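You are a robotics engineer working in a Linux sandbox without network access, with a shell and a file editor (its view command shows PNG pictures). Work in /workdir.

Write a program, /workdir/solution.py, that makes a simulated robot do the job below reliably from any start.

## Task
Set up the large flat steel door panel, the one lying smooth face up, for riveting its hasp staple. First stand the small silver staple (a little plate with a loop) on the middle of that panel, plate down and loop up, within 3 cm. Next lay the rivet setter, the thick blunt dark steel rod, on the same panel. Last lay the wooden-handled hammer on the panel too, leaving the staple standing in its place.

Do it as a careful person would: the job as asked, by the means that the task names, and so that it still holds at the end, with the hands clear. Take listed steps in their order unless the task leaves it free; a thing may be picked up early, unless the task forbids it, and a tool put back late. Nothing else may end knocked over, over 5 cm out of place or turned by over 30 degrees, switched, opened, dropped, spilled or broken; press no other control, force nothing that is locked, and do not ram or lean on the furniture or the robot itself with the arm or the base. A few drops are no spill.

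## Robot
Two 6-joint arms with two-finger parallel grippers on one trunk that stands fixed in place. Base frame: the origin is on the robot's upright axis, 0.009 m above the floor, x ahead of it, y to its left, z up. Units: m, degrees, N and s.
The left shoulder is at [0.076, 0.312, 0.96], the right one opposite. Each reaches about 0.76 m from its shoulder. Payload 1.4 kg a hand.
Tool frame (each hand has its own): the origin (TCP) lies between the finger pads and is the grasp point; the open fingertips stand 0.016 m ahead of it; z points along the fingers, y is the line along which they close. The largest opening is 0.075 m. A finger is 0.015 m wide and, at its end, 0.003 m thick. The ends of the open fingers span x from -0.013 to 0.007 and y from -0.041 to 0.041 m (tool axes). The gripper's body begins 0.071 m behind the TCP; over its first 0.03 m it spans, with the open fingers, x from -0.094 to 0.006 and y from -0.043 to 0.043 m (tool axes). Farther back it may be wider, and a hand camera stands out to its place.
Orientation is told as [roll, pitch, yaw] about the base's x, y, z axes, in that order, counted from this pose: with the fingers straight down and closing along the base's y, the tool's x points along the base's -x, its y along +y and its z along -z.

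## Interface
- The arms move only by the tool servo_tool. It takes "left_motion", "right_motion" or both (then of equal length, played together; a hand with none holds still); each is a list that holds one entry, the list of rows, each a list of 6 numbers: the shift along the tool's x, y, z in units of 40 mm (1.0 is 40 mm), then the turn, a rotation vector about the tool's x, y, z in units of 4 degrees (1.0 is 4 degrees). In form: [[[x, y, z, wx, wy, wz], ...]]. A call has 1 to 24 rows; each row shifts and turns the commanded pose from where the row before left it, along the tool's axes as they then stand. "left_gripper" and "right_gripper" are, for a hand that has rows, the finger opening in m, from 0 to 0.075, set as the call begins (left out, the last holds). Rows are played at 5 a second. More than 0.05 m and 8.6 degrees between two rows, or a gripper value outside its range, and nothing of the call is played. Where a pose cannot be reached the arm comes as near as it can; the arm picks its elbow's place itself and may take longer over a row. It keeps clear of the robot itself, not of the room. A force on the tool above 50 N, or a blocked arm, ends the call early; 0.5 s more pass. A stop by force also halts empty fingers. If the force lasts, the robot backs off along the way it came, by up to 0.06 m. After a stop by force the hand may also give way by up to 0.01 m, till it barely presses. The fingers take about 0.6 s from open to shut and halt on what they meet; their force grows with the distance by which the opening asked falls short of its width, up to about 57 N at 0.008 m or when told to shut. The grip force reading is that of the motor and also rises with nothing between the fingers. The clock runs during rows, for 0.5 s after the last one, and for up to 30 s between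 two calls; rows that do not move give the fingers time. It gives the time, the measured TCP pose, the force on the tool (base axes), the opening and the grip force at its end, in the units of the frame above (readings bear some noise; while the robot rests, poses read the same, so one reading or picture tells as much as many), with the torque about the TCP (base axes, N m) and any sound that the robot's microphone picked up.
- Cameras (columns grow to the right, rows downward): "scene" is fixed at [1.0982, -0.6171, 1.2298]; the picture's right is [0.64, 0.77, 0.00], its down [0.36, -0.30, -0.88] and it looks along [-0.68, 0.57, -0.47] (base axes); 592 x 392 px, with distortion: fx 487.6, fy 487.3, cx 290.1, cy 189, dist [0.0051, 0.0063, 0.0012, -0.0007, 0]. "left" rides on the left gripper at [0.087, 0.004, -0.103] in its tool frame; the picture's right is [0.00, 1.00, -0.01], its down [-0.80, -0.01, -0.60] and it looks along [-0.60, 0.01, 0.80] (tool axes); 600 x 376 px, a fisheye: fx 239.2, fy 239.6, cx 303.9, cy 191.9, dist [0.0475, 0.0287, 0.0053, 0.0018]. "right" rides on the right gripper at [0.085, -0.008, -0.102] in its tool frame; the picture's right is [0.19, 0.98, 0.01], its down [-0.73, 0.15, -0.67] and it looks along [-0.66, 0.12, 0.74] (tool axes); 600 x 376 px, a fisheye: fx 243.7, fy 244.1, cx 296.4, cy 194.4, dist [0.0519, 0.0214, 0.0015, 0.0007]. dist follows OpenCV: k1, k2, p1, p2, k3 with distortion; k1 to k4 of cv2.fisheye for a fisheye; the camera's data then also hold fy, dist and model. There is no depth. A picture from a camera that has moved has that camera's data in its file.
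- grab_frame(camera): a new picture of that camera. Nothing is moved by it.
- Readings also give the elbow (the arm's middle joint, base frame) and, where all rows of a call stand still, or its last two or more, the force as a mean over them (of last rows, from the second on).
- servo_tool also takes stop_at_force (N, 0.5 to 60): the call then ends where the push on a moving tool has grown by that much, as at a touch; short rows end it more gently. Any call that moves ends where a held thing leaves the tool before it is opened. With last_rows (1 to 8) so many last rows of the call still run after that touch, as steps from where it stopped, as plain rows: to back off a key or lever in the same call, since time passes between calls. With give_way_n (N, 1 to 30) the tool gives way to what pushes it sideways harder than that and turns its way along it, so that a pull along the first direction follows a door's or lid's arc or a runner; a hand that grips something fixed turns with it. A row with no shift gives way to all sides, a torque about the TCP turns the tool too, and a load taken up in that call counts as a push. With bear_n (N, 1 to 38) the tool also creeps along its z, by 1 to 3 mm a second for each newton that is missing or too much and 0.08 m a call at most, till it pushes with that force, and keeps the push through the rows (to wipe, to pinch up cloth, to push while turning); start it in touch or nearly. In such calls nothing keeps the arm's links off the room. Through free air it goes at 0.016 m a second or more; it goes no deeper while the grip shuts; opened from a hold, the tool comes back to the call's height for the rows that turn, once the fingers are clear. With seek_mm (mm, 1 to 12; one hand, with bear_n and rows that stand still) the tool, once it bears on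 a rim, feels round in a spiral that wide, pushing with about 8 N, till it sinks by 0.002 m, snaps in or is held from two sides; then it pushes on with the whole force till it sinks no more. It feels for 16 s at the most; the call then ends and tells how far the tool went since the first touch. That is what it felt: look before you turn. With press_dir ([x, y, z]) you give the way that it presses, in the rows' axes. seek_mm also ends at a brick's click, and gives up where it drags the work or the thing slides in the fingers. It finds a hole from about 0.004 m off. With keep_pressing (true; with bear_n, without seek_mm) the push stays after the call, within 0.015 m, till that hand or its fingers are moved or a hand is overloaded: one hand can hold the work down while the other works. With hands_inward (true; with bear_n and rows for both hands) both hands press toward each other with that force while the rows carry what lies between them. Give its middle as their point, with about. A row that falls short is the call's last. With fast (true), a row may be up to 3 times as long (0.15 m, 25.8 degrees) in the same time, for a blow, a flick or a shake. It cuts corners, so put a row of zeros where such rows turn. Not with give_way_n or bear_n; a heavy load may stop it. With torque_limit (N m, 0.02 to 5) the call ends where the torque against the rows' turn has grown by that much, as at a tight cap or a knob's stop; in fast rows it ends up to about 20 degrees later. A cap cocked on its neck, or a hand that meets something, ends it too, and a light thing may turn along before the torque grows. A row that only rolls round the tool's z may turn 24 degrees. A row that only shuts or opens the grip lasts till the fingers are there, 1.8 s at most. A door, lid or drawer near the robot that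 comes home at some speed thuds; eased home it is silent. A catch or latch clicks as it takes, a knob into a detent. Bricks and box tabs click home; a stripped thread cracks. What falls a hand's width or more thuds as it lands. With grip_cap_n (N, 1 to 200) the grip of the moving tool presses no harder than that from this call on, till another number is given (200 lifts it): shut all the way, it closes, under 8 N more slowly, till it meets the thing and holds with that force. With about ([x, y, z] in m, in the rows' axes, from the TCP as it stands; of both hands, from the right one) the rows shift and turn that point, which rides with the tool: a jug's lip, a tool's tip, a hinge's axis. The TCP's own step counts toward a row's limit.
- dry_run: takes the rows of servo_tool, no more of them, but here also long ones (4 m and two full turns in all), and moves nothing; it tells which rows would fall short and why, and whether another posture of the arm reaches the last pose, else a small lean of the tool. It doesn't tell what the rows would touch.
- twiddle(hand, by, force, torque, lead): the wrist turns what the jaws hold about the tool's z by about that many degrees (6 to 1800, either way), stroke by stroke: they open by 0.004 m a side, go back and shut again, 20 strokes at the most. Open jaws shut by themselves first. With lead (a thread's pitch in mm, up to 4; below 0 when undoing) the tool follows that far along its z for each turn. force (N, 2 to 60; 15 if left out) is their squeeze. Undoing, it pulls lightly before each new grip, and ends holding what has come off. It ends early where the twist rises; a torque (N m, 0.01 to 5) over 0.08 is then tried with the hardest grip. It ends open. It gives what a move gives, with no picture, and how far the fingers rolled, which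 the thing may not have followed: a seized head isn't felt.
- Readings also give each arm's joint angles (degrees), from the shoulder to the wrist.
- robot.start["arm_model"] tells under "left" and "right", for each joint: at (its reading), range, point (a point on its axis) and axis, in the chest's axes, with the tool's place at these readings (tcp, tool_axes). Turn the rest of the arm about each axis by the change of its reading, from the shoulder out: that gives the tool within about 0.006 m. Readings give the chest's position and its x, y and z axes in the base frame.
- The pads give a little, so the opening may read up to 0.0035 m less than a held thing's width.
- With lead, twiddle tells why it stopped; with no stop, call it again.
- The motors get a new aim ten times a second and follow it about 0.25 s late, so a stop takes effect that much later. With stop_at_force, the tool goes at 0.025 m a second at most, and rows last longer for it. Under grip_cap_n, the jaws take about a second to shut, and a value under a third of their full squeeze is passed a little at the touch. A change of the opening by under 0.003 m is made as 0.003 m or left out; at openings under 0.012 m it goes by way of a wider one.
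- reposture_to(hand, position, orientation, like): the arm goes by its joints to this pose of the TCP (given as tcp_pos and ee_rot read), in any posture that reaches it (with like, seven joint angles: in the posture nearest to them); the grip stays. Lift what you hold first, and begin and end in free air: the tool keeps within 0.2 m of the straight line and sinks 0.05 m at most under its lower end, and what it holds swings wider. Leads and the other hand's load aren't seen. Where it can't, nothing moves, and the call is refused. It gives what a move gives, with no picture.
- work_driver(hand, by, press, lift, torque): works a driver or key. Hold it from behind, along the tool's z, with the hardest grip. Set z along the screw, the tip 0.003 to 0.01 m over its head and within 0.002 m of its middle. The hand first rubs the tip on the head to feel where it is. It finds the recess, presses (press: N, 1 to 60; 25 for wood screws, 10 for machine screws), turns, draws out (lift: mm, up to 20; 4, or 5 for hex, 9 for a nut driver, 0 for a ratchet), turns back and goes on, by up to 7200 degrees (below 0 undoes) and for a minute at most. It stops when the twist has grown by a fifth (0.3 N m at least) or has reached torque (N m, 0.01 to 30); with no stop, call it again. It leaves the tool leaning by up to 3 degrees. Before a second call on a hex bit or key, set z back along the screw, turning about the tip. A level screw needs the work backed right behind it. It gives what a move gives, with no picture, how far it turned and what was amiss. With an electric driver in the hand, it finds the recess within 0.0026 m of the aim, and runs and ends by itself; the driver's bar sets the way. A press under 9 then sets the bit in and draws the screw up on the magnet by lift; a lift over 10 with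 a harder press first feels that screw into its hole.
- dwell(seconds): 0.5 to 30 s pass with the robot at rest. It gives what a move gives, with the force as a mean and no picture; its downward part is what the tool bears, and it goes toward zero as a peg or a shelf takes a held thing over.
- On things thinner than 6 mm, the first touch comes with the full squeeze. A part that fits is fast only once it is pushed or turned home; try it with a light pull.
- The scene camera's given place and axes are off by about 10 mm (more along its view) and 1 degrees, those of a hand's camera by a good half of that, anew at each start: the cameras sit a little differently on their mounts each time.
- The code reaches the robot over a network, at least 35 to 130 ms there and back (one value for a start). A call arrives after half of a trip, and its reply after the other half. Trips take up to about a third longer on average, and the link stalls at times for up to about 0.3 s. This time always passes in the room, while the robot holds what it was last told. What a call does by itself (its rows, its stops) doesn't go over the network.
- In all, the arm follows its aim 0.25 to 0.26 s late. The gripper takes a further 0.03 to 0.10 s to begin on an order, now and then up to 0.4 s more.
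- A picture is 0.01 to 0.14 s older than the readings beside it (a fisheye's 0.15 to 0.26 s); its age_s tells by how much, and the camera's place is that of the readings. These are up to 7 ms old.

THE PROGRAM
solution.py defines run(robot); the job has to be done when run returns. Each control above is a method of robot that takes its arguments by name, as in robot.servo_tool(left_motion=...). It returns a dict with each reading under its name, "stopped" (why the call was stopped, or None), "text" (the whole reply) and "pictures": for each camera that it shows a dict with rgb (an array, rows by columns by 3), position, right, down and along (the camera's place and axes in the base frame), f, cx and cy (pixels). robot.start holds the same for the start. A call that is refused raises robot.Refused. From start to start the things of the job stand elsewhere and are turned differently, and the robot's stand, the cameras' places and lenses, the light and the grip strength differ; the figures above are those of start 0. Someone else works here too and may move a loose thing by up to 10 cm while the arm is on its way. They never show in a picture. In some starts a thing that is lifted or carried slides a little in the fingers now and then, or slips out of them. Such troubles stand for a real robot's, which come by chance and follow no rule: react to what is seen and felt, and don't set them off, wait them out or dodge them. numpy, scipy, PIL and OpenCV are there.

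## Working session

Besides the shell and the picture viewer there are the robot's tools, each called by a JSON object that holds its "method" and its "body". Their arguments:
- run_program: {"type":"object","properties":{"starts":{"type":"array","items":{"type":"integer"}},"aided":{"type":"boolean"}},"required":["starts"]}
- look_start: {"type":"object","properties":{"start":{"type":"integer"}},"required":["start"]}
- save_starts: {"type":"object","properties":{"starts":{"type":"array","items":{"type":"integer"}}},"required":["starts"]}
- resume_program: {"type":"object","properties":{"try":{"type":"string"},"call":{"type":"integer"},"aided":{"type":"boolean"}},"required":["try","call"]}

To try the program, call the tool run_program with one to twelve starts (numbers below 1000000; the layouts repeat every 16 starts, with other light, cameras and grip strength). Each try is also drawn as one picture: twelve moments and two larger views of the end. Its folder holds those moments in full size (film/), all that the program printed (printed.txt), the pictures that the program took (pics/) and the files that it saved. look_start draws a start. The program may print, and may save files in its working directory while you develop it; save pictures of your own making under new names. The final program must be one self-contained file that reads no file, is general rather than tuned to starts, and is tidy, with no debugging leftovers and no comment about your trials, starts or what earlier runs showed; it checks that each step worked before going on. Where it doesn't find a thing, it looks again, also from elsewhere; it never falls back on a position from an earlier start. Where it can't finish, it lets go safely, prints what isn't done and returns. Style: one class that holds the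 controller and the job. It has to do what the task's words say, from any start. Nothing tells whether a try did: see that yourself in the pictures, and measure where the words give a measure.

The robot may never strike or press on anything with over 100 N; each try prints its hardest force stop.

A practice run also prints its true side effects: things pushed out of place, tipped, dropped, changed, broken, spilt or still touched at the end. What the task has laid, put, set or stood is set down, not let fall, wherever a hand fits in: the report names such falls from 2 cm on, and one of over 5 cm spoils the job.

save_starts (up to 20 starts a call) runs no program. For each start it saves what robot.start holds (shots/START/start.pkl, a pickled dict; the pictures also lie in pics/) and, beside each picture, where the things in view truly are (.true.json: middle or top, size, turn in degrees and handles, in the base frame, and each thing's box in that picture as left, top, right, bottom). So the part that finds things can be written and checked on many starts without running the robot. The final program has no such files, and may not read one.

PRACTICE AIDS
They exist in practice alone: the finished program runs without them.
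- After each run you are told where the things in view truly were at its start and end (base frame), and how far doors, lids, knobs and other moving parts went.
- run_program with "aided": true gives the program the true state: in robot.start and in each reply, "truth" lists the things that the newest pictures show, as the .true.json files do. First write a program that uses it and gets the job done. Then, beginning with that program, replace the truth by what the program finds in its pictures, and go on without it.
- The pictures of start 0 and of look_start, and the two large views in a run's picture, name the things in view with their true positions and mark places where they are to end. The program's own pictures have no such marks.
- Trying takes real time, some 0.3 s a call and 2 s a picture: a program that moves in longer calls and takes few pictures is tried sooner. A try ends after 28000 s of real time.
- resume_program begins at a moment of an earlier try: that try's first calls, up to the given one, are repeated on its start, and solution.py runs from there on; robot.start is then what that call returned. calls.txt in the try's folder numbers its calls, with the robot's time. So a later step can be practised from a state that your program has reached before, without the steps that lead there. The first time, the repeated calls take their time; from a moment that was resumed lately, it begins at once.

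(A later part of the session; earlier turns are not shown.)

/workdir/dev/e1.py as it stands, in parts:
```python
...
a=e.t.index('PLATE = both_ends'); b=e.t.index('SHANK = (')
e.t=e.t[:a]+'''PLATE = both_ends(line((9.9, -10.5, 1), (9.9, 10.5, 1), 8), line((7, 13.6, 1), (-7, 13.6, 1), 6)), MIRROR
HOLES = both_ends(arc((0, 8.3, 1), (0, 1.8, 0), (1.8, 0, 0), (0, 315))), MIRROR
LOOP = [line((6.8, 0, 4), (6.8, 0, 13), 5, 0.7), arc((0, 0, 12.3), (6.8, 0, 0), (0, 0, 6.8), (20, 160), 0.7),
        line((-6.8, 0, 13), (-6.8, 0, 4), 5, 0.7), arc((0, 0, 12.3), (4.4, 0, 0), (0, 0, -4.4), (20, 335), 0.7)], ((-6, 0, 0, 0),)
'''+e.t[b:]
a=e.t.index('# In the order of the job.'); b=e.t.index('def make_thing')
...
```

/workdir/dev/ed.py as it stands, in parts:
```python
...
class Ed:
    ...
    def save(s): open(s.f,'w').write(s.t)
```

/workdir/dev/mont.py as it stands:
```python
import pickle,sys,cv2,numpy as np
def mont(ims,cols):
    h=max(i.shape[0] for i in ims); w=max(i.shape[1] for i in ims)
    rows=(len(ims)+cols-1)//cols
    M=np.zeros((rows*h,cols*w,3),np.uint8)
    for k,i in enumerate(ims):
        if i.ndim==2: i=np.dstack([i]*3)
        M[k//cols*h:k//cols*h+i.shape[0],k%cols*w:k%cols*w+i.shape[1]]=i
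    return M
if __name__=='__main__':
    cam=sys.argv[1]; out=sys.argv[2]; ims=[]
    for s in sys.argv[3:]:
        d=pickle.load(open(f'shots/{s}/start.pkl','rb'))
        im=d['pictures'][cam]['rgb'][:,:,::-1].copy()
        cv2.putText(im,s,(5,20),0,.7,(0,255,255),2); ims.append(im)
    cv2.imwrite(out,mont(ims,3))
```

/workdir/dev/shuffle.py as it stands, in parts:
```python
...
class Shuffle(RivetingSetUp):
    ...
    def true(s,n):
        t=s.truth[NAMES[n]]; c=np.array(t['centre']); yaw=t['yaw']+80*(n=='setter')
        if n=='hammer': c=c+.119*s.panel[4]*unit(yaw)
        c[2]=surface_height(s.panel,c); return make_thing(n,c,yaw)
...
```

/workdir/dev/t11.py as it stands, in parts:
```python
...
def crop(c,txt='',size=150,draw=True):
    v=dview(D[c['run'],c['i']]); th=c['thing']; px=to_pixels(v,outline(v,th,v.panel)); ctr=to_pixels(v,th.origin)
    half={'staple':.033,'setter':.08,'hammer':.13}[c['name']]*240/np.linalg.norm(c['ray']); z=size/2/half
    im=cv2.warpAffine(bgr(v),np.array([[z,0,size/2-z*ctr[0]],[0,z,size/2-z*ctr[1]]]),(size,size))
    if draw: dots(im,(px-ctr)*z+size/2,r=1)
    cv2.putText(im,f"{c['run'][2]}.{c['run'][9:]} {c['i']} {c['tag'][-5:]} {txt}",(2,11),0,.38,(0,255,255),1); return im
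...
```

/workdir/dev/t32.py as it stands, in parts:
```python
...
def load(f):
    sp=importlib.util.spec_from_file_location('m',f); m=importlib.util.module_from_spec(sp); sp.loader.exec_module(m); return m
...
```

```bash
cd /workdir; sed -n 420,800p dev/main.py
```

```text
    """How well the views bear out a guess at the panel, and the belief that they lead to."""
    total, belief = 0.0, new_belief(panel)
    for view in views:
        belief, view = register(belief, view)
        total += view.gain
    return total, belief


# The staple, the setter and the hammer

def line(start, end, count, rounding=0.0, flat=0.0):
    """An edge of a thing, given in mm: its points, the radius of its rounding and half the height of its upright face."""
    return np.c_[np.linspace(start, end, count), np.broadcast_to(rounding, count), np.full(count, flat)] / 1000


def arc(centre, first, second, degrees, rounding=0.0):
    points = [centre + unit(angle)[:2] @ [first, second] for angle in np.linspace(*degrees, 8)]
    return np.c_[points, np.full(8, rounding), np.zeros(8)] / 1000


def both_sides(*curves):
    return [side for curve in curves for side in (curve, curve[::-1])]


def both_ends(*curves):
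    return [end for curve in curves for end in (curve, curve * [-1, -1, 1, 1, 1])]


# A part is a set of edges, counter-clockwise from above, and its looks: the ways in which it may differ from what
# lies round it, as weights of light, blue, red and light without glints.
MIRROR = (-7, 7, -7, 0), (7, 7, -7, 0), (0, 12, -12, 0)
WOOD = (0, -8, 8, 0), (0, -5, 5, -3), (5, -5, 5, 0)
GLINT = ((5, 0, 0, -5),)
PLATE = both_ends(line((9.9, -10.5, 1), (9.9, 10.5, 1), 8), line((7, 13.6, 1), (-7, 13.6, 1), 6)), MIRROR
HOLES = both_ends(arc((0, 8.3, 1), (0, 1.8, 0), (1.8, 0, 0), (0, 315))), MIRROR
LOOP = [line((6.8, 0, 4), (6.8, 0, 13), 5, 0.7), arc((0, 0, 12.3), (6.8, 0, 0), (0, 0, 6.8), (20, 160), 0.7),
        line((-6.8, 0, 13), (-6.8, 0, 4), 5, 0.7), arc((0, 0, 12.3), (4.4, 0, 0), (0, 0, -4.4), (20, 335), 0.7)], ((-6, 0, 0, 0),)
SHANK = (both_ends(line((29, 0, 13.5), (-29, 0, 13.5), 14, 11.6), line((38, -6, 13.5), (38, 6, 13.5), 5, 5, 7)),
         ((0, 6, -6, -2), (0, 2, -2, -7)))
STREAKS = both_sides(line((27, 0, 13.5), (-27, 0, 13.5), 12, 8)), GLINT
HEAD = both_ends(line((4, -40, 14), (4, 40, 14), 16, 9, 5), line((6, 37, 14), (-6, 37, 14), 5, 9, 3)), ((0, 3, -3, -9),)
CHEEK = both_ends(line((9.5, -13, 26), (9.5, 13, 26), 8), line((7, 16.5, 26), (-7, 16.5, 26), 5)), GLINT
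HANDLE = (both_sides(line((-70, 0, 13), (-20, 0, 14), 10, 9), line((-150, 0, 11), (-80, 0, 12), 8, np.linspace(11.5, 9.8, 8)))
          + [line((-13.5, -6, 22), (-13.5, 6, 22), 5)], WOOD)
LEVEL = 0.015
ROBOT_FRONT = 0.24  # what shows nearer than this is the robot's own base

# The things, in the order of the job. The fingers close across a thing's x axis.
#   clutter: how much edges round about count against it
#   sure, likely: the likeness that a first and a repeated sighting need
#   bulk, balance: the room it takes, as balls, and the place along x of its centre of mass
#   grips: the places along x where it can be taken, with fingers so wide open and their tips so high over the ground
#   run_in: how far along x the fingers move as they come down, to keep off the hammer's head
#   widths: the least and greatest opening of a good hold
MODELS = {
    "staple": SimpleNamespace(
        parts=(PLATE, LOOP, HOLES), yaws=np.arange(0, 180, 10), clutter=1.5, sure=0.6, likely=0.45,
        bulk=np.array([[x, y, 0.001, 0.001] for x in (-0.01, 0.01) for y in (-0.014, 0.014)] + [[0, 0, 0.0125, 0.0075]]),
        balance=0.0, grips=(0.0,), opening=0.026, tip_height=0.006, run_in=0.0, widths=(0.0004, 0.02), weight=0.0),
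    "setter": SimpleNamespace(
        parts=(SHANK, STREAKS), yaws=np.arange(0, 180, 7.5), clutter=1.0, sure=0.48, likely=0.39,
        bulk=ball_row((-0.029, 0, 0.0135), (0.029, 0, 0.0135), 0.0135, 6),
        balance=0.0, grips=(0.0,), opening=0.052, tip_height=0.004, run_in=0.0, widths=(0.016, 0.036), weight=3.0),
    "hammer": SimpleNamespace(
        parts=(HEAD, HANDLE, CHEEK), yaws=np.arange(0, 360, 4), clutter=0.0, sure=0.45, likely=0.36,
        bulk=np.vstack([ball_row((0.004, -0.033, 0.014), (0.004, 0.033, 0.014), 0.014, 6),
                        ball_row((-0.018, 0, 0.014), (-0.238, 0, 0.01), 0.01, 20)]),
        balance=-0.018, grips=(-0.029, -0.05, -0.07, -0.09), opening=0.052, tip_height=0.003, run_in=0.03,
        widths=(0.013, 0.032), weight=3.8),
}


def make_thing(name, origin, yaw, tilt=0.0, roll=0.0):
    """A thing that rests on its origin. A tilt raises its -x end, a roll its +y side."""
    axes = Rotation.from_euler("xyz", (roll, tilt, yaw), degrees=True).as_matrix()
    return SimpleNamespace(name=name, model=MODELS[name], origin=np.array(origin, float), axes=axes,
                           yaw=yaw, tilt=tilt, roll=roll, likeness=0.0)


def bulk(thing, panel):
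    return in_room(thing.model.bulk, thing.origin, thing.axes, panel[4])


def restings(name, panel, point, yaw):
    """The ways in which a thing may lie over this point: flat, or propped up by the panel's edge."""
    flat = make_thing(name, np.r_[point[:2], surface_height(panel, point)], yaw)
    balls = bulk(flat, panel)
    props = (panel[2] - flat.origin[2]) * (panel_margin(panel, balls[:, :3]) > -balls[:, 3])
    if name == "staple" or not props.any():
        return [flat]
    slopes = np.array(list(product(np.linspace(-0.6, 0.6, 41), repeat=2)))
    lifts = (props - panel[4] * slopes @ flat.model.bulk[:, :2].T).max(axis=1)
    lowest = np.argmin(lifts + flat.model.balance * slopes[:, 0] + 1e-4 * np.abs(slopes).sum(axis=1))
    tilt, roll = np.degrees(np.arctan(slopes[lowest] * [-1, 1]))
    return [flat, make_thing(name, flat.origin + lifts[lowest] * UP, yaw, tilt, roll)]


def in_sight(view, panel, points):
    """Whether points are in the picture and hidden neither by the hand nor by the panel."""
    rays = points - view.place
    crossing = view.place + rays * (panel[2] - view.place[2]) / np.minimum(rays[..., 2:], -1e-3)
    hidden = (points[..., 2] < panel[2] - 0.006) & (panel_margin(panel, crossing) > 0)
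    return (sample(view.free, to_pixels(view, points)) > 0.99) & ~hidden


def steepness(view, points):
    """The sine of the angle at which the camera looks down on the points."""
    rays = view.place - points
    return rays[..., 2] / np.linalg.norm(rays, axis=-1)


def silhouette(curve, axes, eye):
    """Points and outward normals of an edge as they are seen from the eye, all told from the thing's origin."""
    points = curve[:, :3] @ axes.T
    normals = np.cross(points - eye, np.gradient(points, axis=0))
    normals /= np.linalg.norm(normals, axis=1, keepdims=True)
    return points + curve[:, 3:4] * normals + curve[:, 4:] * np.tanh(5 * normals[:, 2:]) * UP, normals


def edge_probes(curve, axes, eye, cell):
    """Where an edge shows in level maps of the picture: columns of the cell's x and y, the map's level and the edge's facing."""
    points, normals = silhouette(curve, axes, eye)
    levels = np.round(points[:, 2:] / LEVEL)
    points = points + (eye - points) * (levels * LEVEL - points[:, 2:]) / np.maximum(eye[2] - points[:, 2:], 0.02)
    facings = 10 * np.round(np.degrees(np.arctan2(normals[:, 1], normals[:, 0])) / 10)
    return np.c_[np.round(points[:, :2] / cell), levels, facings].astype(int)


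def match_parts(parts, view, panel, origin, radius, turns, cell, slack=1, stride=1, flat=False):
    """How well the picture's edges bear out each part, for each turn and each spot of a grid round the origin."""
    eye = view.place - origin
    probes = [[[edge_probes(curve * panel[4], axes * [-1, -1, 1] if part is LOOP and axes[:, 1] @ eye > 0 else axes, eye, cell)
                for curve in part[0]] for axes in turns] for part in parts]
    cells = np.vstack([curve[:, :2] for part in probes for turn in part for curve in turn] + [[0, 0]])
    (left, low), (right, high), half = cells.min(axis=0), cells.max(axis=0), int(radius / cell)
    y, x = np.mgrid[low - half:high + half + 1, left - half:right + half + 1] * cell
    ground = origin + np.dstack([x, y, 0 * x])
    if not flat:
        ground[..., 2] = surface_height(panel, ground)

    def window(image, i, j):
        return image[j - low:j - low + 2 * half + 1:stride, i - left:i - left + 2 * half + 1:stride]

    @lru_cache(None)
    def layer(level):
        points = ground + level * LEVEL * UP
        tone = cv2.GaussianBlur(sample(view.tone, to_pixels(view, points)), (0, 0), 0.7)
        disc = cv2.getStructuringElement(cv2.MORPH_ELLIPSE, (int(0.01 / cell) * 2 + 1,) * 2)
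        return np.dstack([tone, cv2.morphologyEx(tone[..., 0], cv2.MORPH_OPEN, disc)]), in_sight(view, panel, points)

    @lru_cache(None)
    def slopes(level, look):
        dy, dx = np.gradient(layer(level)[0] @ np.float32(look))
        slope = np.hypot(dx, dy) + np.float32(1e-6)
        return dx / slope, dy / slope, slope ** 2 / (slope ** 2 + 15 * cell + 0.3 * cv2.blur(slope, (7, 7)) ** 2)

    @lru_cache(80)
    def edges(level, look, facing):
        dx, dy, strength = slopes(level, look)
        agree = np.maximum(cv2.addWeighted(dx, -unit(facing)[0], dy, -unit(facing)[1], 0), 0.1)
        response = cv2.dilate(cv2.pow(agree, 12) * strength, np.ones((2 * slack + 1,) * 2))
        return np.where(layer(level)[1], response, np.float32(0.2))

    def support(curves, look):
        shares = [sum(window(edges(level, look, facing), i, j) for i, j, level, facing in curve.tolist()) / len(curve)
                  for curve in curves]
        return np.prod(np.add(shares, 0.1), axis=0) ** (1 / len(curves)) - 0.1

    scores = [[np.max([support(curves, look) for look in part[1]], axis=0) for curves in turned] for part, turned in zip(parts, probes)]
    return np.maximum(scores, 0), window(ground, 0, 0)


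def likeness(name, scores):
    """One score from those of the parts. The staple's plate can vanish against steel, so its loop may stand in for it."""
    if name == "staple":
        return 0.8 * np.maximum(scores[0], 0.4 * scores[0] + 0.7 * scores[1]) + 0.3 * scores[2:].sum(axis=0)
    if name == "setter":
        return scores[0] ** 0.7 * scores[1] ** 0.3
    return (scores[0] * scores[1]) ** 0.4 * scores[2] ** 0.2


def thing_guesses(name, view, panel, centre, radius, count):
    """The likeliest rough places for a thing round the centre. The staple's holes are too small for this."""
    model, small = MODELS[name], name == "staple"
    scores, spots = match_parts([part for part in model.parts if part is not HOLES], view, panel, centre, radius,
                                [yaw_axes(yaw) for yaw in model.yaws], 0.002, slack=0 if small else 1, stride=1 if small else 2)
    scores = likeness(name, scores)
    possible = (spots[..., 0] > ROBOT_FRONT) & (steepness(view, spots) > 0.4) & in_sight(view, panel, spots + 0.01 * UP)
    best = scores.max(axis=0) * possible
    guesses = []
    for _ in range(count):
        row, column = np.unravel_index(np.argmax(best), best.shape)
        if best[row, column] > 0:
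            guesses += restings(name, panel, spots[row, column], model.yaws[np.argmax(scores[:, row, column])])
        best[np.linalg.norm(spots - spots[row, column], axis=2) < 0.025] = 0
    return guesses


def clutter_round(thing, view, panel):
    """The share of the ground just round a thing's first part that shows edges."""
    half = np.abs(np.vstack(thing.model.parts[0][0])) @ [[1, 0, 0], [0, 1, 0], [0, 0, 0], [1, 1, 0], [0, 0, 0]]
    square = np.clip([1.25 * unit(angle) for angle in np.arange(0, 360, 7.5)], -1, 1)
    ring = np.vstack([square * (half.max(axis=0) + margin) for margin in (0.012, 0.02, 0.028)])
    points = thing.origin + panel[4] * ring @ yaw_axes(thing.yaw).T
    slopes = sample(np.hypot(*np.gradient(view.tone[..., 0])), to_pixels(view, points))[in_sight(view, panel, points)]
    return np.sum(slopes ** 2 / (slopes ** 2 + 0.01)) / max(len(slopes), 1)


def fit_thing(guess, view, panel, radius=0.009):
    """The thing as it lies best on the picture near a guess, with its likeness."""
    name, model = guess.name, guess.model
    if name == "staple":
        yaws, cell = np.arange(0, 180, 7.5), 0.0007
    else:
        yaws, cell = guess.yaw + model.yaws[1] * np.linspace(-1.5, 1.5, 9), 0.0012
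    turns = [yaw_axes(yaw - guess.yaw) @ guess.axes for yaw in yaws]
    scores, spots = match_parts(model.parts, view, panel, guess.origin, radius, turns, cell, flat=True)
    scores = likeness(name, scores)
    best = np.unravel_index(np.argmax(scores), scores.shape)
    thing = make_thing(name, spots[best[1:]], yaws[best[0]], guess.tilt, guess.roll)
    thing.likeness = scores[best] * (1 - model.clutter * clutter_round(thing, view, panel))
    return thing


def likeliest_first(things):
    return sorted(things, key=lambda thing: -thing.likeness)


# The job

HOVER, CLOSE, HIGH = 0.125, 0.21, 0.29  # heights of the camera over what it inspects
CARRY_GAP = 0.015  # room under a carried thing
TOUCH_LAG = 0.008  # a hand that stays this far over its commanded pose, and sinks no more, rests on something
FRICTION = 20.0  # the most that the joints' friction shows as force on an empty hand
SKID = 0.009  # how far the soft wrist lets the staple skid outward as it is set down
ATTEMPTS = 8
# Rounds of wide views, each view told by how far ahead of the panel and to either side of it the hands look.
SURVEYS = (((-0.06, 0.42), (0.05, 0.33)), ((-0.08, 0.17), (0.04, 0.17)), ((-0.16, 0.33), (-0.08, 0.58)))


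class RivetingSetUp:
    """The controller and the job. Poses are where the hand truly is; readings and aims are in the robot's own terms."""

    def __init__(self, robot):
        self.robot = robot
        self.state = robot.start
        self.aim = {hand: self.reading(hand) for hand in HANDS}
        self.load = dict.fromkeys(HANDS, 0.0)
        self.mount = {hand: np.zeros(3) for hand in HANDS}
        self.belief = new_belief(np.array([0.55, 0.0, 0.9, 90.0, 1.0]))
        self.surveys = {}
        self.things = {}
        self.holder = None

    @property
    def panel(self):
        return self.belief[0][:5]

    @property
    def bench(self):
        return self.panel[2] - PANEL_THICKNESS * self.panel[4]

    def reading(self, hand):
        return np.r_[self.state[f"{hand}_tcp_pos"], self.state[f"{hand}_ee_rot"]]

    def opening(self, hand):
        return self.state[f"{hand}_gripper_width"]

    def lag(self, hand):
        return self.reading(hand)[2] - self.aim[hand][2]

    def pose(self, hand):
        reading = self.reading(hand)
        return displaced(reading, error_basis(hand, reading) @ self.belief[0])

    def as_read(self, hand, pose):
        return displaced(pose, -error_basis(hand, pose) @ self.belief[0])

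    def reaches(self, hand, pose, spare=2.0):
        return posture(hand, self.as_read(hand, pose)).spare >= spare

    def camera_body(self, hand):
        start = self.robot.start
        picture, axes = start["pictures"][hand], tool_axes(np.r_[0, 0, 0, start[f"{hand}_ee_rot"]])
        return axes.T @ (picture["position"] - 0.011 * np.array(picture["along"]) - start[f"{hand}_tcp_pos"]) - self.mount[hand]

    # Moving

    def play(self, aims, speed=0.15, rest=1, grip=None):
        """Take the commanded poses straight to the aims and rest for some rows. False if the robot ended the move early."""
        steps = np.array([aim - self.aim[hand] for hand, aim in aims.items()])
        shift, turn = np.linalg.norm(steps.reshape(-1, 2, 3), axis=2).max(axis=0)
        count = int(np.ceil(max(5 * shift / speed, turn / 5)))
        path = [np.array([self.aim[hand] for hand in aims])]
        for ways in np.linspace(path[0], path[0] + steps, count + 1)[1:]:
            ways = np.array([within_reach(hand, way) for hand, way in zip(aims, ways)])
            turn = np.linalg.norm((ways - path[-1])[:, 3:], axis=1).max()
            path += list(np.linspace(path[-1], ways, int(turn / 6.3) + 2)[1:])
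        path += path[-1:] * rest
        for first in range(0, len(path) - 1, 24):
            parts = dict(zip(aims, np.swapaxes(path[first:first + 25], 0, 1)))
            call = {f"{hand}_motion": [[motion_row(*pair) for pair in zip(part, part[1:])]] for hand, part in parts.items()}
            if grip is not None:
                call.update({f"{hand}_gripper": float(grip) for hand in aims})
            self.state = self.robot.servo_tool(**call)
            if self.state["stopped"]:
                self.aim.update({hand: self.reading(hand) for hand in aims})
                return False
            short_row = re.search(r"out of reach\D*(\d+)", self.state["text"])
            if short_row:
                for hand, part in parts.items():
                    self.command(hand, part[:int(short_row[1])][-1])
                return False
            self.aim.update({hand: part[-1] for hand, part in parts.items()})
        return True

    def command(self, hand, aim):
        """Give a nearby aim outright, as a row that falls short leaves the commanded pose unknown."""
        self.aim[hand] = aim
        for pose in (aim, self.reading(hand)):
            with suppress(self.robot.Refused):
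                self.state = self.robot.reposture_to(hand=hand, position=pose[:3].tolist(), orientation=pose[3:].tolist(),
                                                     like=self.state[f"{hand}_joint angles"])
                self.aim[hand] = pose
                return

    def aim_for(self, hand, pose):
        reading = self.as_read(hand, pose)
        return displaced(reading, -self.load[hand] * sag(hand, reading))

    def move(self, hand, pose, **how):
        return self.play({hand: self.aim_for(hand, pose)}, **how)

    def settle(self, hand, pose, within):
        """Work against the joints' friction until the tool is at the pose or meets something. Gives what is left to go."""
        for _ in range(5):
            miss = pose - self.pose(hand)
            aim = self.aim[hand] + miss
            force = np.linalg.norm(self.state[f"{hand}_wrist_force"])
            held_up = self.lag(hand) > 0.011 and miss[2] < 0 and force > FRICTION / 2
            pressing = held_up or force > FRICTION or np.linalg.norm((aim - self.aim_for(hand, pose))[:3]) > 0.022
            if np.abs(miss[:3]).max() < within or pressing or not self.play({hand: aim}, speed=0.04):
                break
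        return np.abs((pose - self.pose(hand))[:3]).max()

    def travel(self, hand, pose, grip=None):
        """Move an empty hand, high enough to pass over everything."""
        here, safe = self.pose(hand), self.bench + 0.105
        if apart(pose, here) > 0.03 or abs(pose[5] - here[5]) > 15:
            for way in (here, pose):
                if way[2] < safe - 0.01:
                    self.move(hand, raised(way, safe - way[2]), rest=0)
        return self.move(hand, pose, rest=2, grip=grip)

    def park(self, hand):
        pose = make_pose((0.28, 0.42 * SIDE[hand], 1.01), 6)
        if np.linalg.norm((pose - self.pose(hand))[:3]) > 0.03:
            self.travel(hand, pose)

    # Seeing

    def shot(self, hand):
        return hand, self.robot.grab_frame(camera=hand)["pictures"][hand], self.reading(hand), self.opening(hand)

    def look(self, hand):
        """A new picture, placed in the room by the panel's edges."""
        mean, cov = self.belief
        drift = np.zeros(len(mean))
        drift[[0, 1, 3]] = 0.002, 0.002, 0.4
        self.belief, view = register((mean, cov + np.diag(drift ** 2)), make_view(*self.shot(hand), self.mount[hand]))
        return view

    def viewpoint(self, hand, target, height, heading):
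        """The steepest pose from which the camera has the target in the open part of its picture."""
        for lean in range(0, 50, 2):
            pose = make_pose((0, 0, 0), lean, heading)
            camera = target + height * (UP - np.tan(np.radians(lean + 18)) * unit(heading))
            pose[:3] = camera - tool_axes(pose) @ self.camera_body(hand)
            pose[0] = max(pose[0], 0.27)
            if self.reaches(hand, pose):
                break
```

```bash
cd /workdir; sed -n 800,1200p dev/main.py; ls runs/025_start253 runs/025_start253/pics runs/025_start253/film
```

```text
                break
        return pose

    def find_panel(self):
        """Look from above with both hands, from more places if need be, until the panel and the cameras' mounts are clear."""
        self.play({hand: raised(self.aim[hand], max(1.0 - self.aim[hand][2], 0)) for hand in HANDS})
        shots, mounts = [], {hand: [] for hand in HANDS}
        for x, y, z, lean, grip in ((0.32, 0.14, 1.05, 15, 0.075), (0.44, 0.15, 1.05, 23, 0.0), (0.38, 0.22, 1.08, 25, 0.075),
                                    (0.3, 0.15, 1.1, 28, 0.06), (0.5, 0.15, 1.08, 35, 0.075)):
            self.play({hand: make_pose((x, y * SIDE[hand], z), lean) for hand in HANDS}, rest=3, grip=grip)
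            for hand in HANDS:
                shots.append(self.shot(hand))
                if grip:
                    mounts[hand].append(find_mount(shots[-1]))
            if len(shots) < 4:
                continue
            fits = {hand: max(mounts[hand], key=lambda fit: fit.match) for hand in HANDS}
            self.mount = {hand: fit.params for hand, fit in fits.items()}
            views = [make_view(*shot, self.mount[shot[0]]) for shot in shots]
            trials = [register_all(guess, views[i:] + views[:i]) for i in range(-4, 0) for guess in panel_guesses(views[i])]
            _, (mean, _) = max(trials, key=lambda trial: trial[0])
            total, belief = register_all(mean[:5], views)
            if total > 230 and all(fit.match > 0.7 for fit in fits.values()):
                break
        if total < 150:
            raise RuntimeError("the panel was not found")
        self.belief = belief

    def survey(self, ahead, aside):
        """Wide views of the bench to both sides, each with the point that it looks at."""
        if (ahead, aside) not in self.surveys:
            views = []
            for hand in sorted(HANDS, key=lambda hand: self.pose(hand)[1] * SIDE[hand]):
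                target = np.r_[self.panel[:2] + [ahead, aside * SIDE[hand]], self.bench]
                self.travel(hand, self.viewpoint(hand, target, min(0.34, 1.14 - self.bench), 0.0), 0.0)
                views.append((self.look(hand), target))
            self.surveys[ahead, aside] = views
        return self.surveys[ahead, aside]

    def sightings(self, name, view, centre, radius, count):
        """What looks like the thing round the centre and is none of the other things, best first."""
        fits = [fit_thing(guess, view, self.panel, 0.02 if guess.tilt or guess.roll else 0.009)
                for guess in thing_guesses(name, view, self.panel, centre, radius, count)]
        return likeliest_first(fit for fit in fits if gap_between(bulk(fit, self.panel), self.obstacles(name)) > -0.008)

    def leads(self, name, views):
        """The places that are most worth a close look, by all the wide views that show them. Steep views count most."""
        leads = []
        for thing in likeliest_first(thing for view, target in views for thing in self.sightings(name, view, target, 0.28, 10)):
            if thing.likeness > 0.7 * thing.model.likely and all(apart(thing.origin, lead.origin) > 0.03 for lead in leads):
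                showing = [view for view, _ in views if self.shows(view, thing)]
                if showing:
                    thing.likeness = np.average([fit_thing(thing, view, self.panel).likeness for view in showing],
                                                weights=[steepness(view, thing.origin) ** 4 for view in showing])
                leads.append(thing)
        return [lead for lead in likeliest_first(leads)[:3] if lead.likeness > 0.7 * lead.model.likely]

    def shows(self, view, thing):
        return steepness(view, thing.origin) > 0.35 and in_sight(view, self.panel, bulk(thing, self.panel)[:12, :3]).mean() > 0.7

    def look_for(self, name, point, height, turn):
        """The best sighting of a thing, if any, in a new picture of the place round the point."""
        hand = min(HANDS, key=lambda hand: apart(point, SHOULDER[hand]))
        for panel_checked in (False, True):
            self.park(OTHER_HAND[hand])
            self.travel(hand, self.viewpoint(hand, point, height, bearing(hand, point) + turn), 0.075 if height == CLOSE else 0.0)
            view = self.look(hand)
            if panel_checked or not view.astray:
                return next(iter(self.sightings(name, view, point, 0.13, 6)), None)
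            self.find_panel()

    def inspect(self, expected, vantages):
        """Look round where a thing is expected, from each (height, turn) in turn, until a close look shows it clearly.

        Gives a list of that sighting, or else of the faint ones that bear each other out.
        """
        model, earlier, faint = expected.model, [expected], []
        for height, turn in vantages:
            point = expected.origin
            for _ in range(2):
                thing = self.look_for(expected.name, point, height, turn)
                if thing is None or thing.likeness < 0.8 * model.likely:
                    break
                again = any(apart(thing.origin, other.origin) < 0.015 for other in earlier)
                earlier.append(thing)
                if height == CLOSE and apart(thing.origin, point) < 0.045:
                    if thing.likeness > (model.likely if again else model.sure):
                        return [thing]
                    faint += [thing] * again
                    break
                point, height = thing.origin, CLOSE
        return faint

    def search(self, name, found):
        """Add to the sightings found by following the leads from ever wider views of the bench, twice over if need be."""
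        model = MODELS[name]
        for stations in SURVEYS * 2:
            for lead in self.leads(name, [view for station in stations for view in self.survey(*station)]):
                found += self.inspect(lead, ((CLOSE, 0), (HIGH, 0)) if lead.likeness > model.likely else ((HIGH, 0),))
                if any(thing.likeness > model.sure for thing in found):
                    break
            if any(thing.likeness > model.likely for thing in found):
                break
            if stations is SURVEYS[-1]:
                self.surveys.clear()

    def locate(self, name):
        """Find a thing by a close look: where it was last known, or else anywhere on the bench."""
        known = self.things.pop(name, None)
        found = self.inspect(known, ((CLOSE, 0), (HIGH, 0), (CLOSE, 35), (CLOSE, -35))) if known else []
        if not any(thing.likeness > thing.model.likely for thing in found):
            for thing in found:
                thing.likeness *= 1.25  # it is where it was expected
            if known:
                self.surveys.clear()
            self.search(name, found)
        if not found:
            raise RuntimeError(f"the {name} was not found")
        self.things[name] = likeliest_first(found)[0]
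        return self.things[name]

    # Planning

    def obstacles(self, name):
        return np.vstack([np.zeros((0, 4))] + [bulk(thing, self.panel) for thing in self.things.values() if thing.name != name])

    def in_place(self, thing):
        if thing.name == "staple":
            return apart(thing.origin, panel_middle(self.panel)) < 0.024
        return panel_margin(self.panel, bulk(thing, self.panel)[:, :3]).min() > -0.005 and panel_margin(self.panel, thing.origin) > 0.025

    def hand_gap(self, hand, pose, opening, thing):
        """Least room round the open hand as it takes or leaves the thing."""
        balls = hand_bulk(pose, opening, self.camera_body(hand))
        camera = balls[:1]
        beside = balls if panel_margin(self.panel, pose[:3]) < 0 else camera
        return min(gap_between(balls, self.obstacles(thing.name)), gap_to_panel(self.panel, beside),
                   gap_between(camera, bulk(thing, self.panel)), camera[0, 2] - camera[0, 3] - self.bench)

    def hand_on(self, thing, grasp):
        """The pose at which the fingers' pads cross the thing's middle height, with their tips just over its underside."""
        lean, way = np.radians(grasp.lean), unit(grasp.turn)[0]
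        height = thing.model.tip_height + tip_drop(grasp.lean)
        back = (height - 0.0135 * self.panel[4]) * np.tan(lean) + 0.002 / np.cos(lean)
        place = thing.origin + thing.axes @ [grasp.grip * self.panel[4] - way * back, 0, height]
        return make_pose(place, grasp.lean - way * thing.tilt, thing.yaw + grasp.turn)

    def droop(self, grasp):
        """How far the hammer's head can sink if it turns in the fingers, until the camera stops its handle."""
        swing = max(CAMERA_LEAN - grasp.lean, 0) if unit(grasp.turn)[0] > 0 else 60
        return -1.3 * grasp.grip * self.panel[4] * np.sin(np.radians(swing))

    def grasps(self, thing, failed):
        """Every feasible way to take the thing, each with its cost. Ways like those that have failed cost more."""
        for hand, grip, flip, lean in product(HANDS, thing.model.grips, (0, 180), range(8, 53, 3)):
            aside = wrap(thing.yaw + flip - bearing(hand, thing.origin))
            grasp = SimpleNamespace(hand=hand, grip=grip, lean=lean, turn=bearing(hand, thing.origin) + aside - thing.yaw)
            pose = grasp.pose = self.hand_on(thing, grasp)
            if self.reaches(hand, pose) and self.reaches(hand, raised(pose, self.panel[2] + CARRY_GAP - thing.origin[2])):
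                gap = self.hand_gap(hand, pose, thing.model.opening, thing)
                grasp.cost = (lean / 30 + (aside / 90) ** 2 + 300 * max(0.012 - gap, 0) + 100 * self.droop(grasp)
                              + sum(plan.grip == grip and np.abs(pose - plan.grasp)[3:].max() < 10 for plan in failed))
                yield grasp

    def staple_spots(self, grasp):
        """The nearest to the middle that this grasp can stand the staple, if at all, with its cost."""
        middle = panel_middle(self.panel)
        heading = bearing(grasp.hand, middle)
        for short, tilt in product((0, 0.004, 0.008, 0.012, 0.016, 0.02, 0.04, 0.06, 0.09), (0, 5, 10, 15, 20)):
            origin = middle - (short + SKID) * unit(heading) + 0.011 * np.sin(np.radians(tilt)) * UP
            spot = make_thing("staple", origin, heading - grasp.turn, -tilt * unit(grasp.turn)[0])
            pose = self.hand_on(spot, grasp)
            if self.reaches(grasp.hand, raised(pose, CARRY_GAP), 1.5) and self.hand_gap(grasp.hand, pose, 0.02, spot) > 0.003:
                return [(200 * short + tilt / 15, spot)]
        return []

    def tool_spots(self, thing):
        """Places where the tool lies wholly on the panel and well clear of the rest, with their costs, best first."""
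        spots, others, axes = [], self.obstacles(thing.name), yaw_axes(self.panel[3])
        for u in np.arange(-0.2, 0.21, 0.02):
            for v in np.arange(-0.12, 0.121, 0.01):
                origin = self.panel[:3] + self.panel[4] * axes @ [u, v, 0]
                for yaw in thing.yaw + wrap(self.panel[3] - thing.yaw, 15) + np.arange(-90, 91, 15):
                    spot = make_thing(thing.name, origin, yaw)
                    balls = bulk(spot, self.panel)
                    inside = (panel_margin(self.panel, balls[:, :3]) - balls[:, 3]).min()
                    gap = gap_between(balls, others)
                    if inside > 0.004 and gap > 0.025:
                        cost = (4 * apart(origin, thing.origin) + abs(yaw - thing.yaw) / 90 + 60 * max(0.07 - gap, 0)
                                + 40 * max(0.02 - inside, 0) + 30 * max(0.075 - panel_margin(self.panel, origin), 0))
                        spots.append((cost, spot))
        return sorted(spots, key=lambda entry: entry[0])[:250]

    def carry_height(self, thing, grasp, release):
        """How far to raise the grasp so that the thing and the hand pass over the panel and whatever is on the way."""
        held = np.vstack([bulk(thing, self.panel), hand_bulk(grasp.pose, 0.025, self.camera_body(grasp.hand))])
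        rise = self.panel[2] + CARRY_GAP - (held[:, 2] - held[:, 3]).min()
        others = self.obstacles(thing.name)
        held[:, :3] -= grasp.pose[:3]
        for step in np.linspace(0, release - grasp.pose, 25):
            balls = in_room(held, grasp.pose[:3] + step[:3] * [1, 1, 0], yaw_axes(step[5]))
            near = np.linalg.norm(balls[:, None, :2] - others[:, :2], axis=2) < balls[:, 3:] + others[:, 3] + 0.015
            need = others[:, 2] + others[:, 3] + CARRY_GAP - (balls[:, 2:3] - balls[:, 3:])
            rise = need[near].max(initial=rise)
        return rise + self.droop(grasp)

    def plan(self, thing, failed=()):
        """The cheapest way to bring a thing to its place: the hand, its poses to grasp and release, and the carry's rise."""
        best = SimpleNamespace(cost=np.inf)
        spots = [] if thing.name == "staple" else self.tool_spots(thing)
        for grasp in sorted(self.grasps(thing, failed), key=lambda grasp: grasp.cost):
            for cost, spot in self.staple_spots(grasp) if thing.name == "staple" else spots:
                cost += grasp.cost
                if cost >= best.cost:
                    break
                release = self.hand_on(spot, grasp)
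                if not self.reaches(grasp.hand, raised(release, CARRY_GAP), 1.5):
                    continue
                rise = self.carry_height(thing, grasp, release)
                cost += 60 * max(thing.origin[2] + rise - self.panel[2] - CARRY_GAP, 0)
                cost += 150 * max(0.012 - self.hand_gap(grasp.hand, release, thing.model.opening, spot), 0)
                if cost < best.cost:
                    best = SimpleNamespace(cost=cost, hand=grasp.hand, grip=grasp.grip, origin=thing.origin,
                                           grasp=grasp.pose, release=release, rise=rise)
        if best.cost == np.inf:
            raise RuntimeError(f"no hand can bring the {thing.name} to its place")
        return best

    # Handling

    def shift_of(self, thing, view):
        """How far the thing lies from its known place in a view from just over it. None if it is gone."""
        if not self.shows(view, thing):
            return np.zeros(3)
        seen = fit_thing(thing, view, self.panel, 0.012)
        if seen.likeness < 0.75 * thing.model.likely or abs(wrap(seen.yaw - thing.yaw, 180)) > 25:
            return None
        shift = (seen.origin - thing.origin) * [1, 1, 0]
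        depth = (thing.origin - view.place) * [1, 1, 0] / apart(thing.origin, view.place)
        return shift - (shift @ depth) * depth * np.interp(steepness(view, thing.origin), (0.42, 0.7), (1, 0))

    def take(self, thing, plan, doubt):
        """Grasp the thing. With doubt, only if a last look from over it still shows it. True if the hand holds it."""
        hand = plan.hand
        self.park(OTHER_HAND[hand])
        camera = plan.grasp[:3] + tool_axes(plan.grasp) @ self.camera_body(hand)
        self.travel(hand, raised(plan.grasp, max(plan.rise, 0.035, thing.origin[2] + HOVER - camera[2])), thing.model.opening)
        shift = self.shift_of(thing, self.look(hand))
        if shift is not None:
            thing.origin += shift
            plan.grasp[:3] += shift
        elif doubt:
            return False
        approach = raised(plan.grasp, 0.028)
        approach[:3] -= thing.model.run_in * thing.axes[:, 0]
        self.move(hand, approach, speed=0.06)
        self.settle(hand, approach, 0.004)
        self.settle(hand, raised(plan.grasp, 0.013), 0.003)
        if self.settle(hand, plan.grasp, 0.002) > 0.011:
            self.play({hand: self.reading(hand)}, speed=0.06)
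            if -0.045 < panel_margin(self.panel, plan.grasp[:3]) < 0:
                self.rake(hand)
            return False
        self.play({hand: raised(self.reading(hand), 0.003 * (self.lag(hand) > 0.011))}, rest=4, grip=0.0)
        high = self.pose(hand)[2] - plan.grasp[2]
        plan.grasp, plan.release = raised(plan.grasp, high), raised(plan.release, high)
        return self.holds(hand, thing)

    def rake(self, hand):
        """Draw the open fingers, one of which has come down on the panel, away from it, and the thing between them too."""
        away = np.r_[off_panel(self.panel, self.pose(hand)[:3]), 0, 0, 0]
        self.play({hand: raised(self.aim[hand] + 0.05 * away, -0.018)}, speed=0.03)

    def holds(self, hand, thing):
        least, most = thing.model.widths
        return least < self.opening(hand) < most and not self.state["stopped"]

    def bear(self, hand, thing, pose, speed):
        """Move the held thing, and learn the load from how the arm sags until it is high enough. False if the thing is lost."""
        for _ in range(4):
            self.move(hand, pose, speed=speed)
            low = pose[2] - self.pose(hand)[2]
            self.load[hand] -= 0.8 * np.clip(low / sag(hand, pose)[2], -2, 2)
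            if low < 0.004 or not self.holds(hand, thing):
                break
        return self.holds(hand, thing)

    def carry(self, thing, plan):
        """Carry the thing low to its place and set it down. True if it got there.

        If it slides in the fingers short of the panel, or meets something, it is put back instead.
        """
        hand, width, lifted = plan.hand, self.opening(plan.hand), raised(plan.grasp, plan.rise)
        over = raised(plan.release, thing.origin[2] + plan.rise - self.panel[2])
        forward = (over - lifted)[:2] / max(apart(over, lifted), 0.001)
        ways = np.linspace(lifted, over, int(apart(over, lifted) / 0.035) + 2)
        self.load[hand] = thing.model.weight * self.panel[4] ** 3
        for leg, way in enumerate(ways):
            if not self.bear(hand, thing, way, 0.1 if leg else 0.06):
                return False
            pose = self.pose(hand)
            sliding = abs(self.opening(hand) - width) > 0.0015 and panel_margin(self.panel, pose[:3]) < 0
            if sliding or leg and (way - pose)[:2] @ forward > 0.011:
                if all(self.bear(hand, thing, back, 0.1) for back in ways[:leg][::-1]):
                    self.touch_down(hand, plan.grasp)
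                return False
        self.touch_down(hand, plan.release)
        return True

    def touch_down(self, hand, pose):
        """Lower the hand to the pose, and on in short steps until what it holds rests on something."""
        self.move(hand, raised(pose, 0.004), speed=0.04)
        trim = (pose - self.pose(hand)) * [1, 1, 0, 1, 1, 1] * 0.7
        self.load[hand] = 0.0
        aim = self.aim_for(hand, pose) + trim
        for _ in range(15):
            if self.state["stopped"]:
                break
            before = self.reading(hand)[2]
            self.play({hand: aim}, speed=0.03)
            if before - self.reading(hand)[2] < 0.0009 and self.lag(hand) > TOUCH_LAG:
                break
            aim = raised(self.aim[hand], -0.003)
        self.play({hand: raised(self.reading(hand), -0.001)}, speed=0.04)

    def let_go(self, hand):
        self.load[hand], self.holder, width = 0.0, None, self.opening(hand)
        for extra in (0.006, 0.024):
            self.play({hand: self.aim[hand]}, rest=2, grip=np.clip(width + extra, 0.013, 0.075))
        self.move(hand, raised(self.pose(hand), 0.045), speed=0.06)

    def follow(self, thing, plan):
        """Note where the hand has taken the thing."""
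        pose = self.pose(plan.hand)
        turn = pose[5] - plan.grasp[5]
        origin = pose[:3] + yaw_axes(turn) @ (thing.origin - plan.grasp[:3])
        self.things[thing.name] = restings(thing.name, self.panel, origin, thing.yaw + turn)[0]

    def rehearse(self, plan):
        """Look from over the release, to learn the arm's error in that posture."""
        self.park(OTHER_HAND[plan.hand])
        self.travel(plan.hand, raised(plan.release, 0.07))
        self.look(plan.hand)

    def bring(self, name):
        """Bring a thing to its place, again and again until a close look shows it there. True if it was there already."""
        failed, extra_rise = [], 0.0
        for attempt in range(ATTEMPTS + 1):
            thing = self.locate(name)
            if self.in_place(thing):
                return attempt == 0
            if attempt == ATTEMPTS:
                raise RuntimeError(f"the {name} did not get to its place")
            plan = self.plan(thing, failed)
            plan.rise += extra_rise
            if self.take(thing, plan, doubt=all(apart(thing.origin, other.origin) > 0.015 for other in failed)):
                self.holder = plan.hand
                if not self.carry(thing, plan) and self.holds(plan.hand, thing):
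                    extra_rise = min(extra_rise + 0.01, 0.03)
                self.follow(thing, plan)
            else:
                failed.append(plan)
            self.let_go(plan.hand)

    def clear_away(self):
        """Set down what a hand still holds, and take both hands away from the work."""
        if self.holder:
            self.touch_down(self.holder, raised(self.pose(self.holder), -CARRY_GAP))
            self.let_go(self.holder)
        for hand in HANDS:
            self.park(hand)

    def run(self):
        to_do = list(MODELS)
        try:
            self.find_panel()
            for name in reversed(to_do):
                self.rehearse(self.plan(self.locate(name)))
            for _ in range(4):
                to_do, untouched = list(MODELS), True
                while to_do:
                    untouched &= self.bring(to_do[0])
                    to_do.pop(0)
                if untouched:
                    break
        except (RuntimeError, self.robot.Refused) as trouble:
            print(f"Not done: placing the {', '.join(to_do)} on the panel, as {trouble}.")
        try:
            self.clear_away()
        except self.robot.Refused as trouble:
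            print(f"Not done: taking the hands away, as {trouble}.")


def run(robot):
    RivetingSetUp(robot).run()
runs/025_start253:
calls.txt
film
film.png
log.pkl
pics
printed.txt
solution.py
trace.txt

runs/025_start253/film:
00_0s.png
01_21s.png
02_42s.png
03_62s.png
04_80s.png
05_96s.png
06_116s.png
07_137s.png
08_162s.png
09_196s.png
10_231s.png
11_259s.png

runs/025_start253/pics:
000_left.json
000_left.png
000_right.json
000_right.png
000_scene.json
000_scene.png
004_left.json
004_left.png
005_right.json
005_right.png
007_left.json
007_left.png
008_right.json
008_right.png
011_right.json
011_right.png
013_left.json
013_left.png
016_right.json
016_right.png
018_left.json
018_left.png
022_right.json
022_right.png
025_right.json
025_right.png
029_left.json
029_left.png
032_left.json
032_left.png
035_left.json
035_left.png
037_left.json
037_left.png
040_left.json
040_left.png
043_left.json
043_left.png
079_left.json
079_left.png
082_left.json
082_left.png
085_left.json
085_left.png
102_left.json
102_left.png
105_left.json
105_left.png
141_left.json
141_left.png
144_right.json
144_right.png
147_right.json
147_right.png
165_right.json
165_right.png
167_right.json
167_right.png
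198_right.json
198_right.png
202_left.json
202_left.png
204_left.json
204_left.png
207_right.json
207_right.png
```

```bash
cd /workdir; cat dev/show.py; python3 - <<'E'
from PIL import Image
r='runs/025_start253/pics/'
fs=['029_left','032_left','040_left','082_left','102_left','105_left']
im=Image.new('RGB',(1800,752))
for i,f in enumerate(fs):
    im.paste(Image.open(r+f+'.png'),((i%3)*600,(i//3)*376))
im.save('dev/a.png')
E
```

```text
# show.py RUN i j k ... -> dev/a.png : logged pictures with the fitted outlines
import sys,pickle; sys.path.insert(0,'/workdir/dev')
from main import *
from mont import mont
def lview(l):
    v=make_view(l['cam'],l['pic'],l['pose'],l['opening'],l.get('mount',np.zeros(3)))
    if 'placed' in l: v.place,v.axes,v.panel=l['placed']
    return v
def dots(im,px,col):
    for p in px:
        if np.all(np.abs(p)<5000): cv2.circle(im,tuple(np.round(p).astype(int).tolist()),1,col,-1)
def draw(l,text,marks=True):
    im=l['pic']['rgb'][:,:,::-1].astype(np.uint8).copy()
    if 'placed' in l and marks:
        v=lview(l); dots(im,panel_outline(v,v.panel)[0][::2],(0,255,0))
        for n,o,y,L in l.get('things',[]):
            dots(im,to_pixels(v,np.vstack([silhouette(c*v.panel[4],y if np.ndim(y) else yaw_axes(y),v.place-o)[0] for p in MODELS[n].parts[:2 if n=='hammer' else 1] for c in p[0]])[::2]+o),{'staple':(0,0,255),'setter':(255,0,255),'hammer':(255,255,0)}[n])
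    cv2.putText(im,text,(5,20),0,.6,(0,255,255),1); return im
def log(run): return pickle.load(open(f'/workdir/runs/{run}/log.pkl','rb'))
if __name__=='__main__':
    ims=[]
    for a in sys.argv[1:]:
        if '_' in a: run=a; L=log(a)
        else: ims.append(draw(L[int(a)],f"{run} {a} {L[int(a)]['tag']}"))
    cv2.imwrite('/workdir/dev/a.png',mont(ims,2 if len(ims)<5 else 3))
```

View /workdir/dev/a.png

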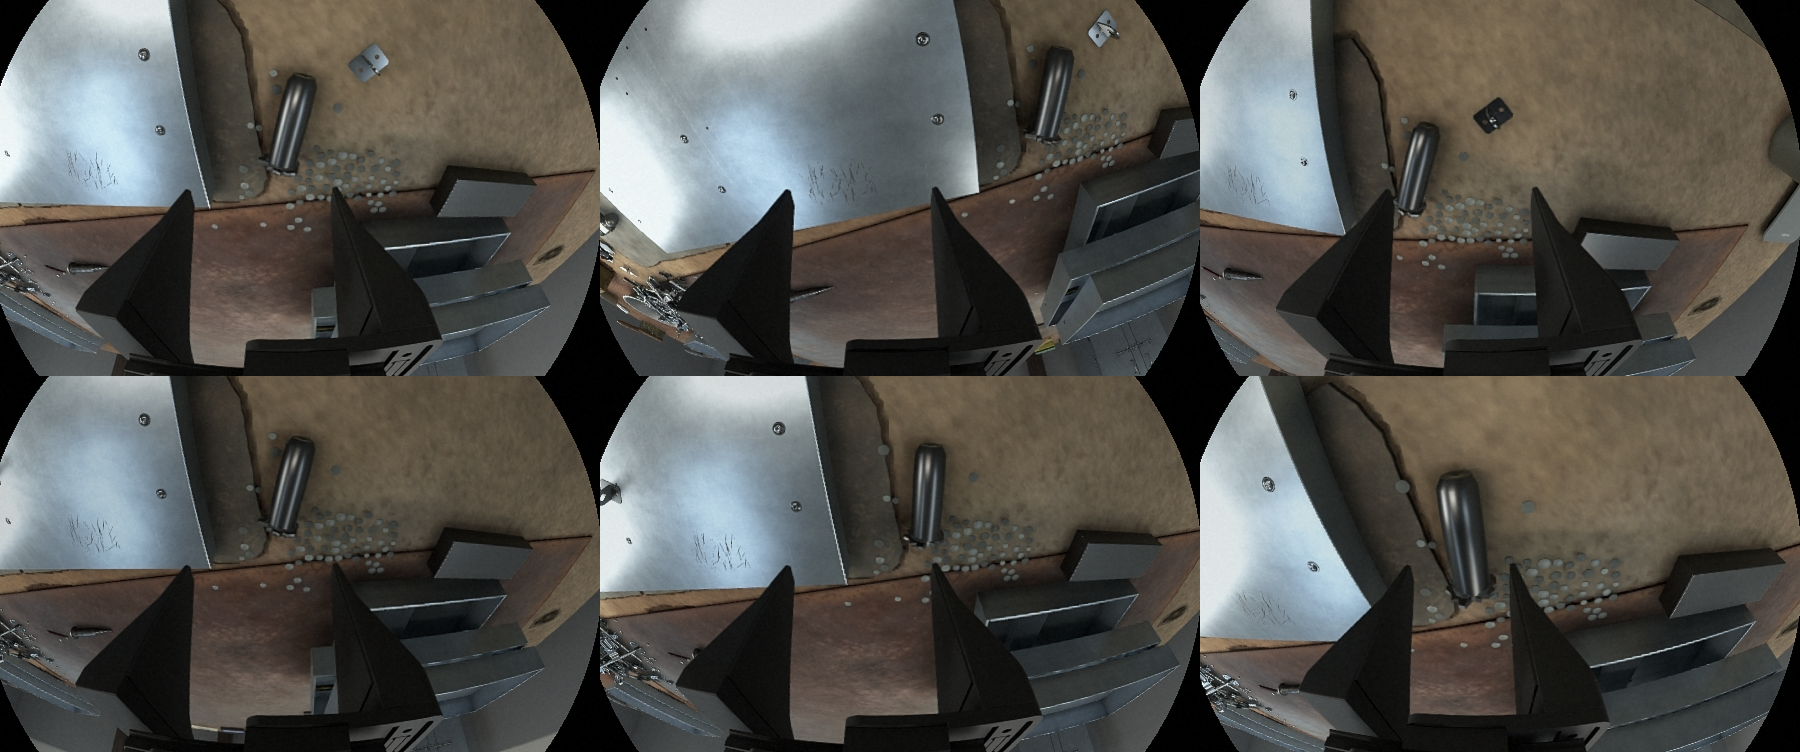

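```bash
cd /workdir; python3 - <<'E'
from PIL import Image
r='runs/025_start253/pics/'
fs=['082_left','085_left','102_left','105_left']
im=Image.new('RGB',(1600,1200))
for i,f in enumerate(fs):
    im.paste(Image.open(r+f+'.png').crop((180,30,450,232)).resize((800,600),Image.LANCZOS),((i%2)*800,(i//2)*600))
im.save('dev/a.png')
E
grep -n "" runs/025_start253/trace.txt | sed -n '/107.3/,/124.1/p' | cut -c1-220; sed -n 85,102p runs/025_start253/calls.txt | cut -c1-200; python3 - <<'E'
import json
for s in (13,):
    for c in ('scene','left'):
        d=json.load(open(f'/workdir/shots/{s}/pics/000_{c}.true.json'))
        L=d if isinstance(d,list) else d.get('things',d)
        for t in L:
            if 'slug' in str(t.get('name','')) or 'sett' in str(t.get('name','')): print(c,t)
E
```

```text
72: 107.3    look 18 left se_hover gain 30  panel [  0.517   0.048   0.768 -83.439   1.013]
73: 107.3     shift [-1.2  0.   0. ] shows True steep 0.86 setter [0.555 0.367 0.74 ] yaw 172 L 0.66
74: 109.8       settled4 off [ 0.1  0.8 -0.1  0.1 -0.2  0. ] lag [ 2.3 -1.1  6.4] w 0.0519 load 0.0 F 6
75: 110.9       settled3 off [-1.3  0.6 -1.6 -0.1  0.4  0. ] lag [ 1.2 -0.4  4.9] w 0.0519 load 0.0 F 2
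76: 112.1       settled2 off [-0.5  0.1 -1.2 -0.   0.   0. ] lag [ 1.  -0.3  3.9] w 0.0519 load 0.0 F 2
77: 113.6       TAKEN off [-0.4 -0.3  0.   0.1  0.  -0.1] lag [ 0.1 -0.4  0.2] w 0.0237 load 0.0 F 2
78: 117.3       bear off [ 1.   0.1 -3.3 -0.   0.2 -0.1] lag [ -9.7  -1.8 -25.9] w 0.0237 load 6.9 F 8
79: 118.9 !! stopped in row 3 (left hand): the held thing left the tool; the commanded pose is now the measured one []
80: 118.9       LOST off [ 7.8  3.2 11.9  0.3 -1.8 -0. ] lag [0. 0. 0.] w 0.0 load 5.3 F 2
81: 124.1    look 19 left se_close0 gain 24  panel [  0.524   0.051   0.77  -83.564   1.012]
85 127.1 s servo_tool
86 127.2 s grab_frame
87 128.4 s servo_tool
88 129.6 s servo_tool
89 130.9 s servo_tool
90 131.9 s servo_tool
91 132.9 s servo_tool
92 133.8 s servo_tool
93 135.0 s servo_tool
94 136.0 s servo_tool
95 136.9 s servo_tool
96 137.9 s servo_tool
97 138.8 s servo_tool
98 140.4 s servo_tool
99 142.4 s servo_tool
100 143.4 s servo_tool
101 144.3 s servo_tool
102 145.5 s servo_tool
```

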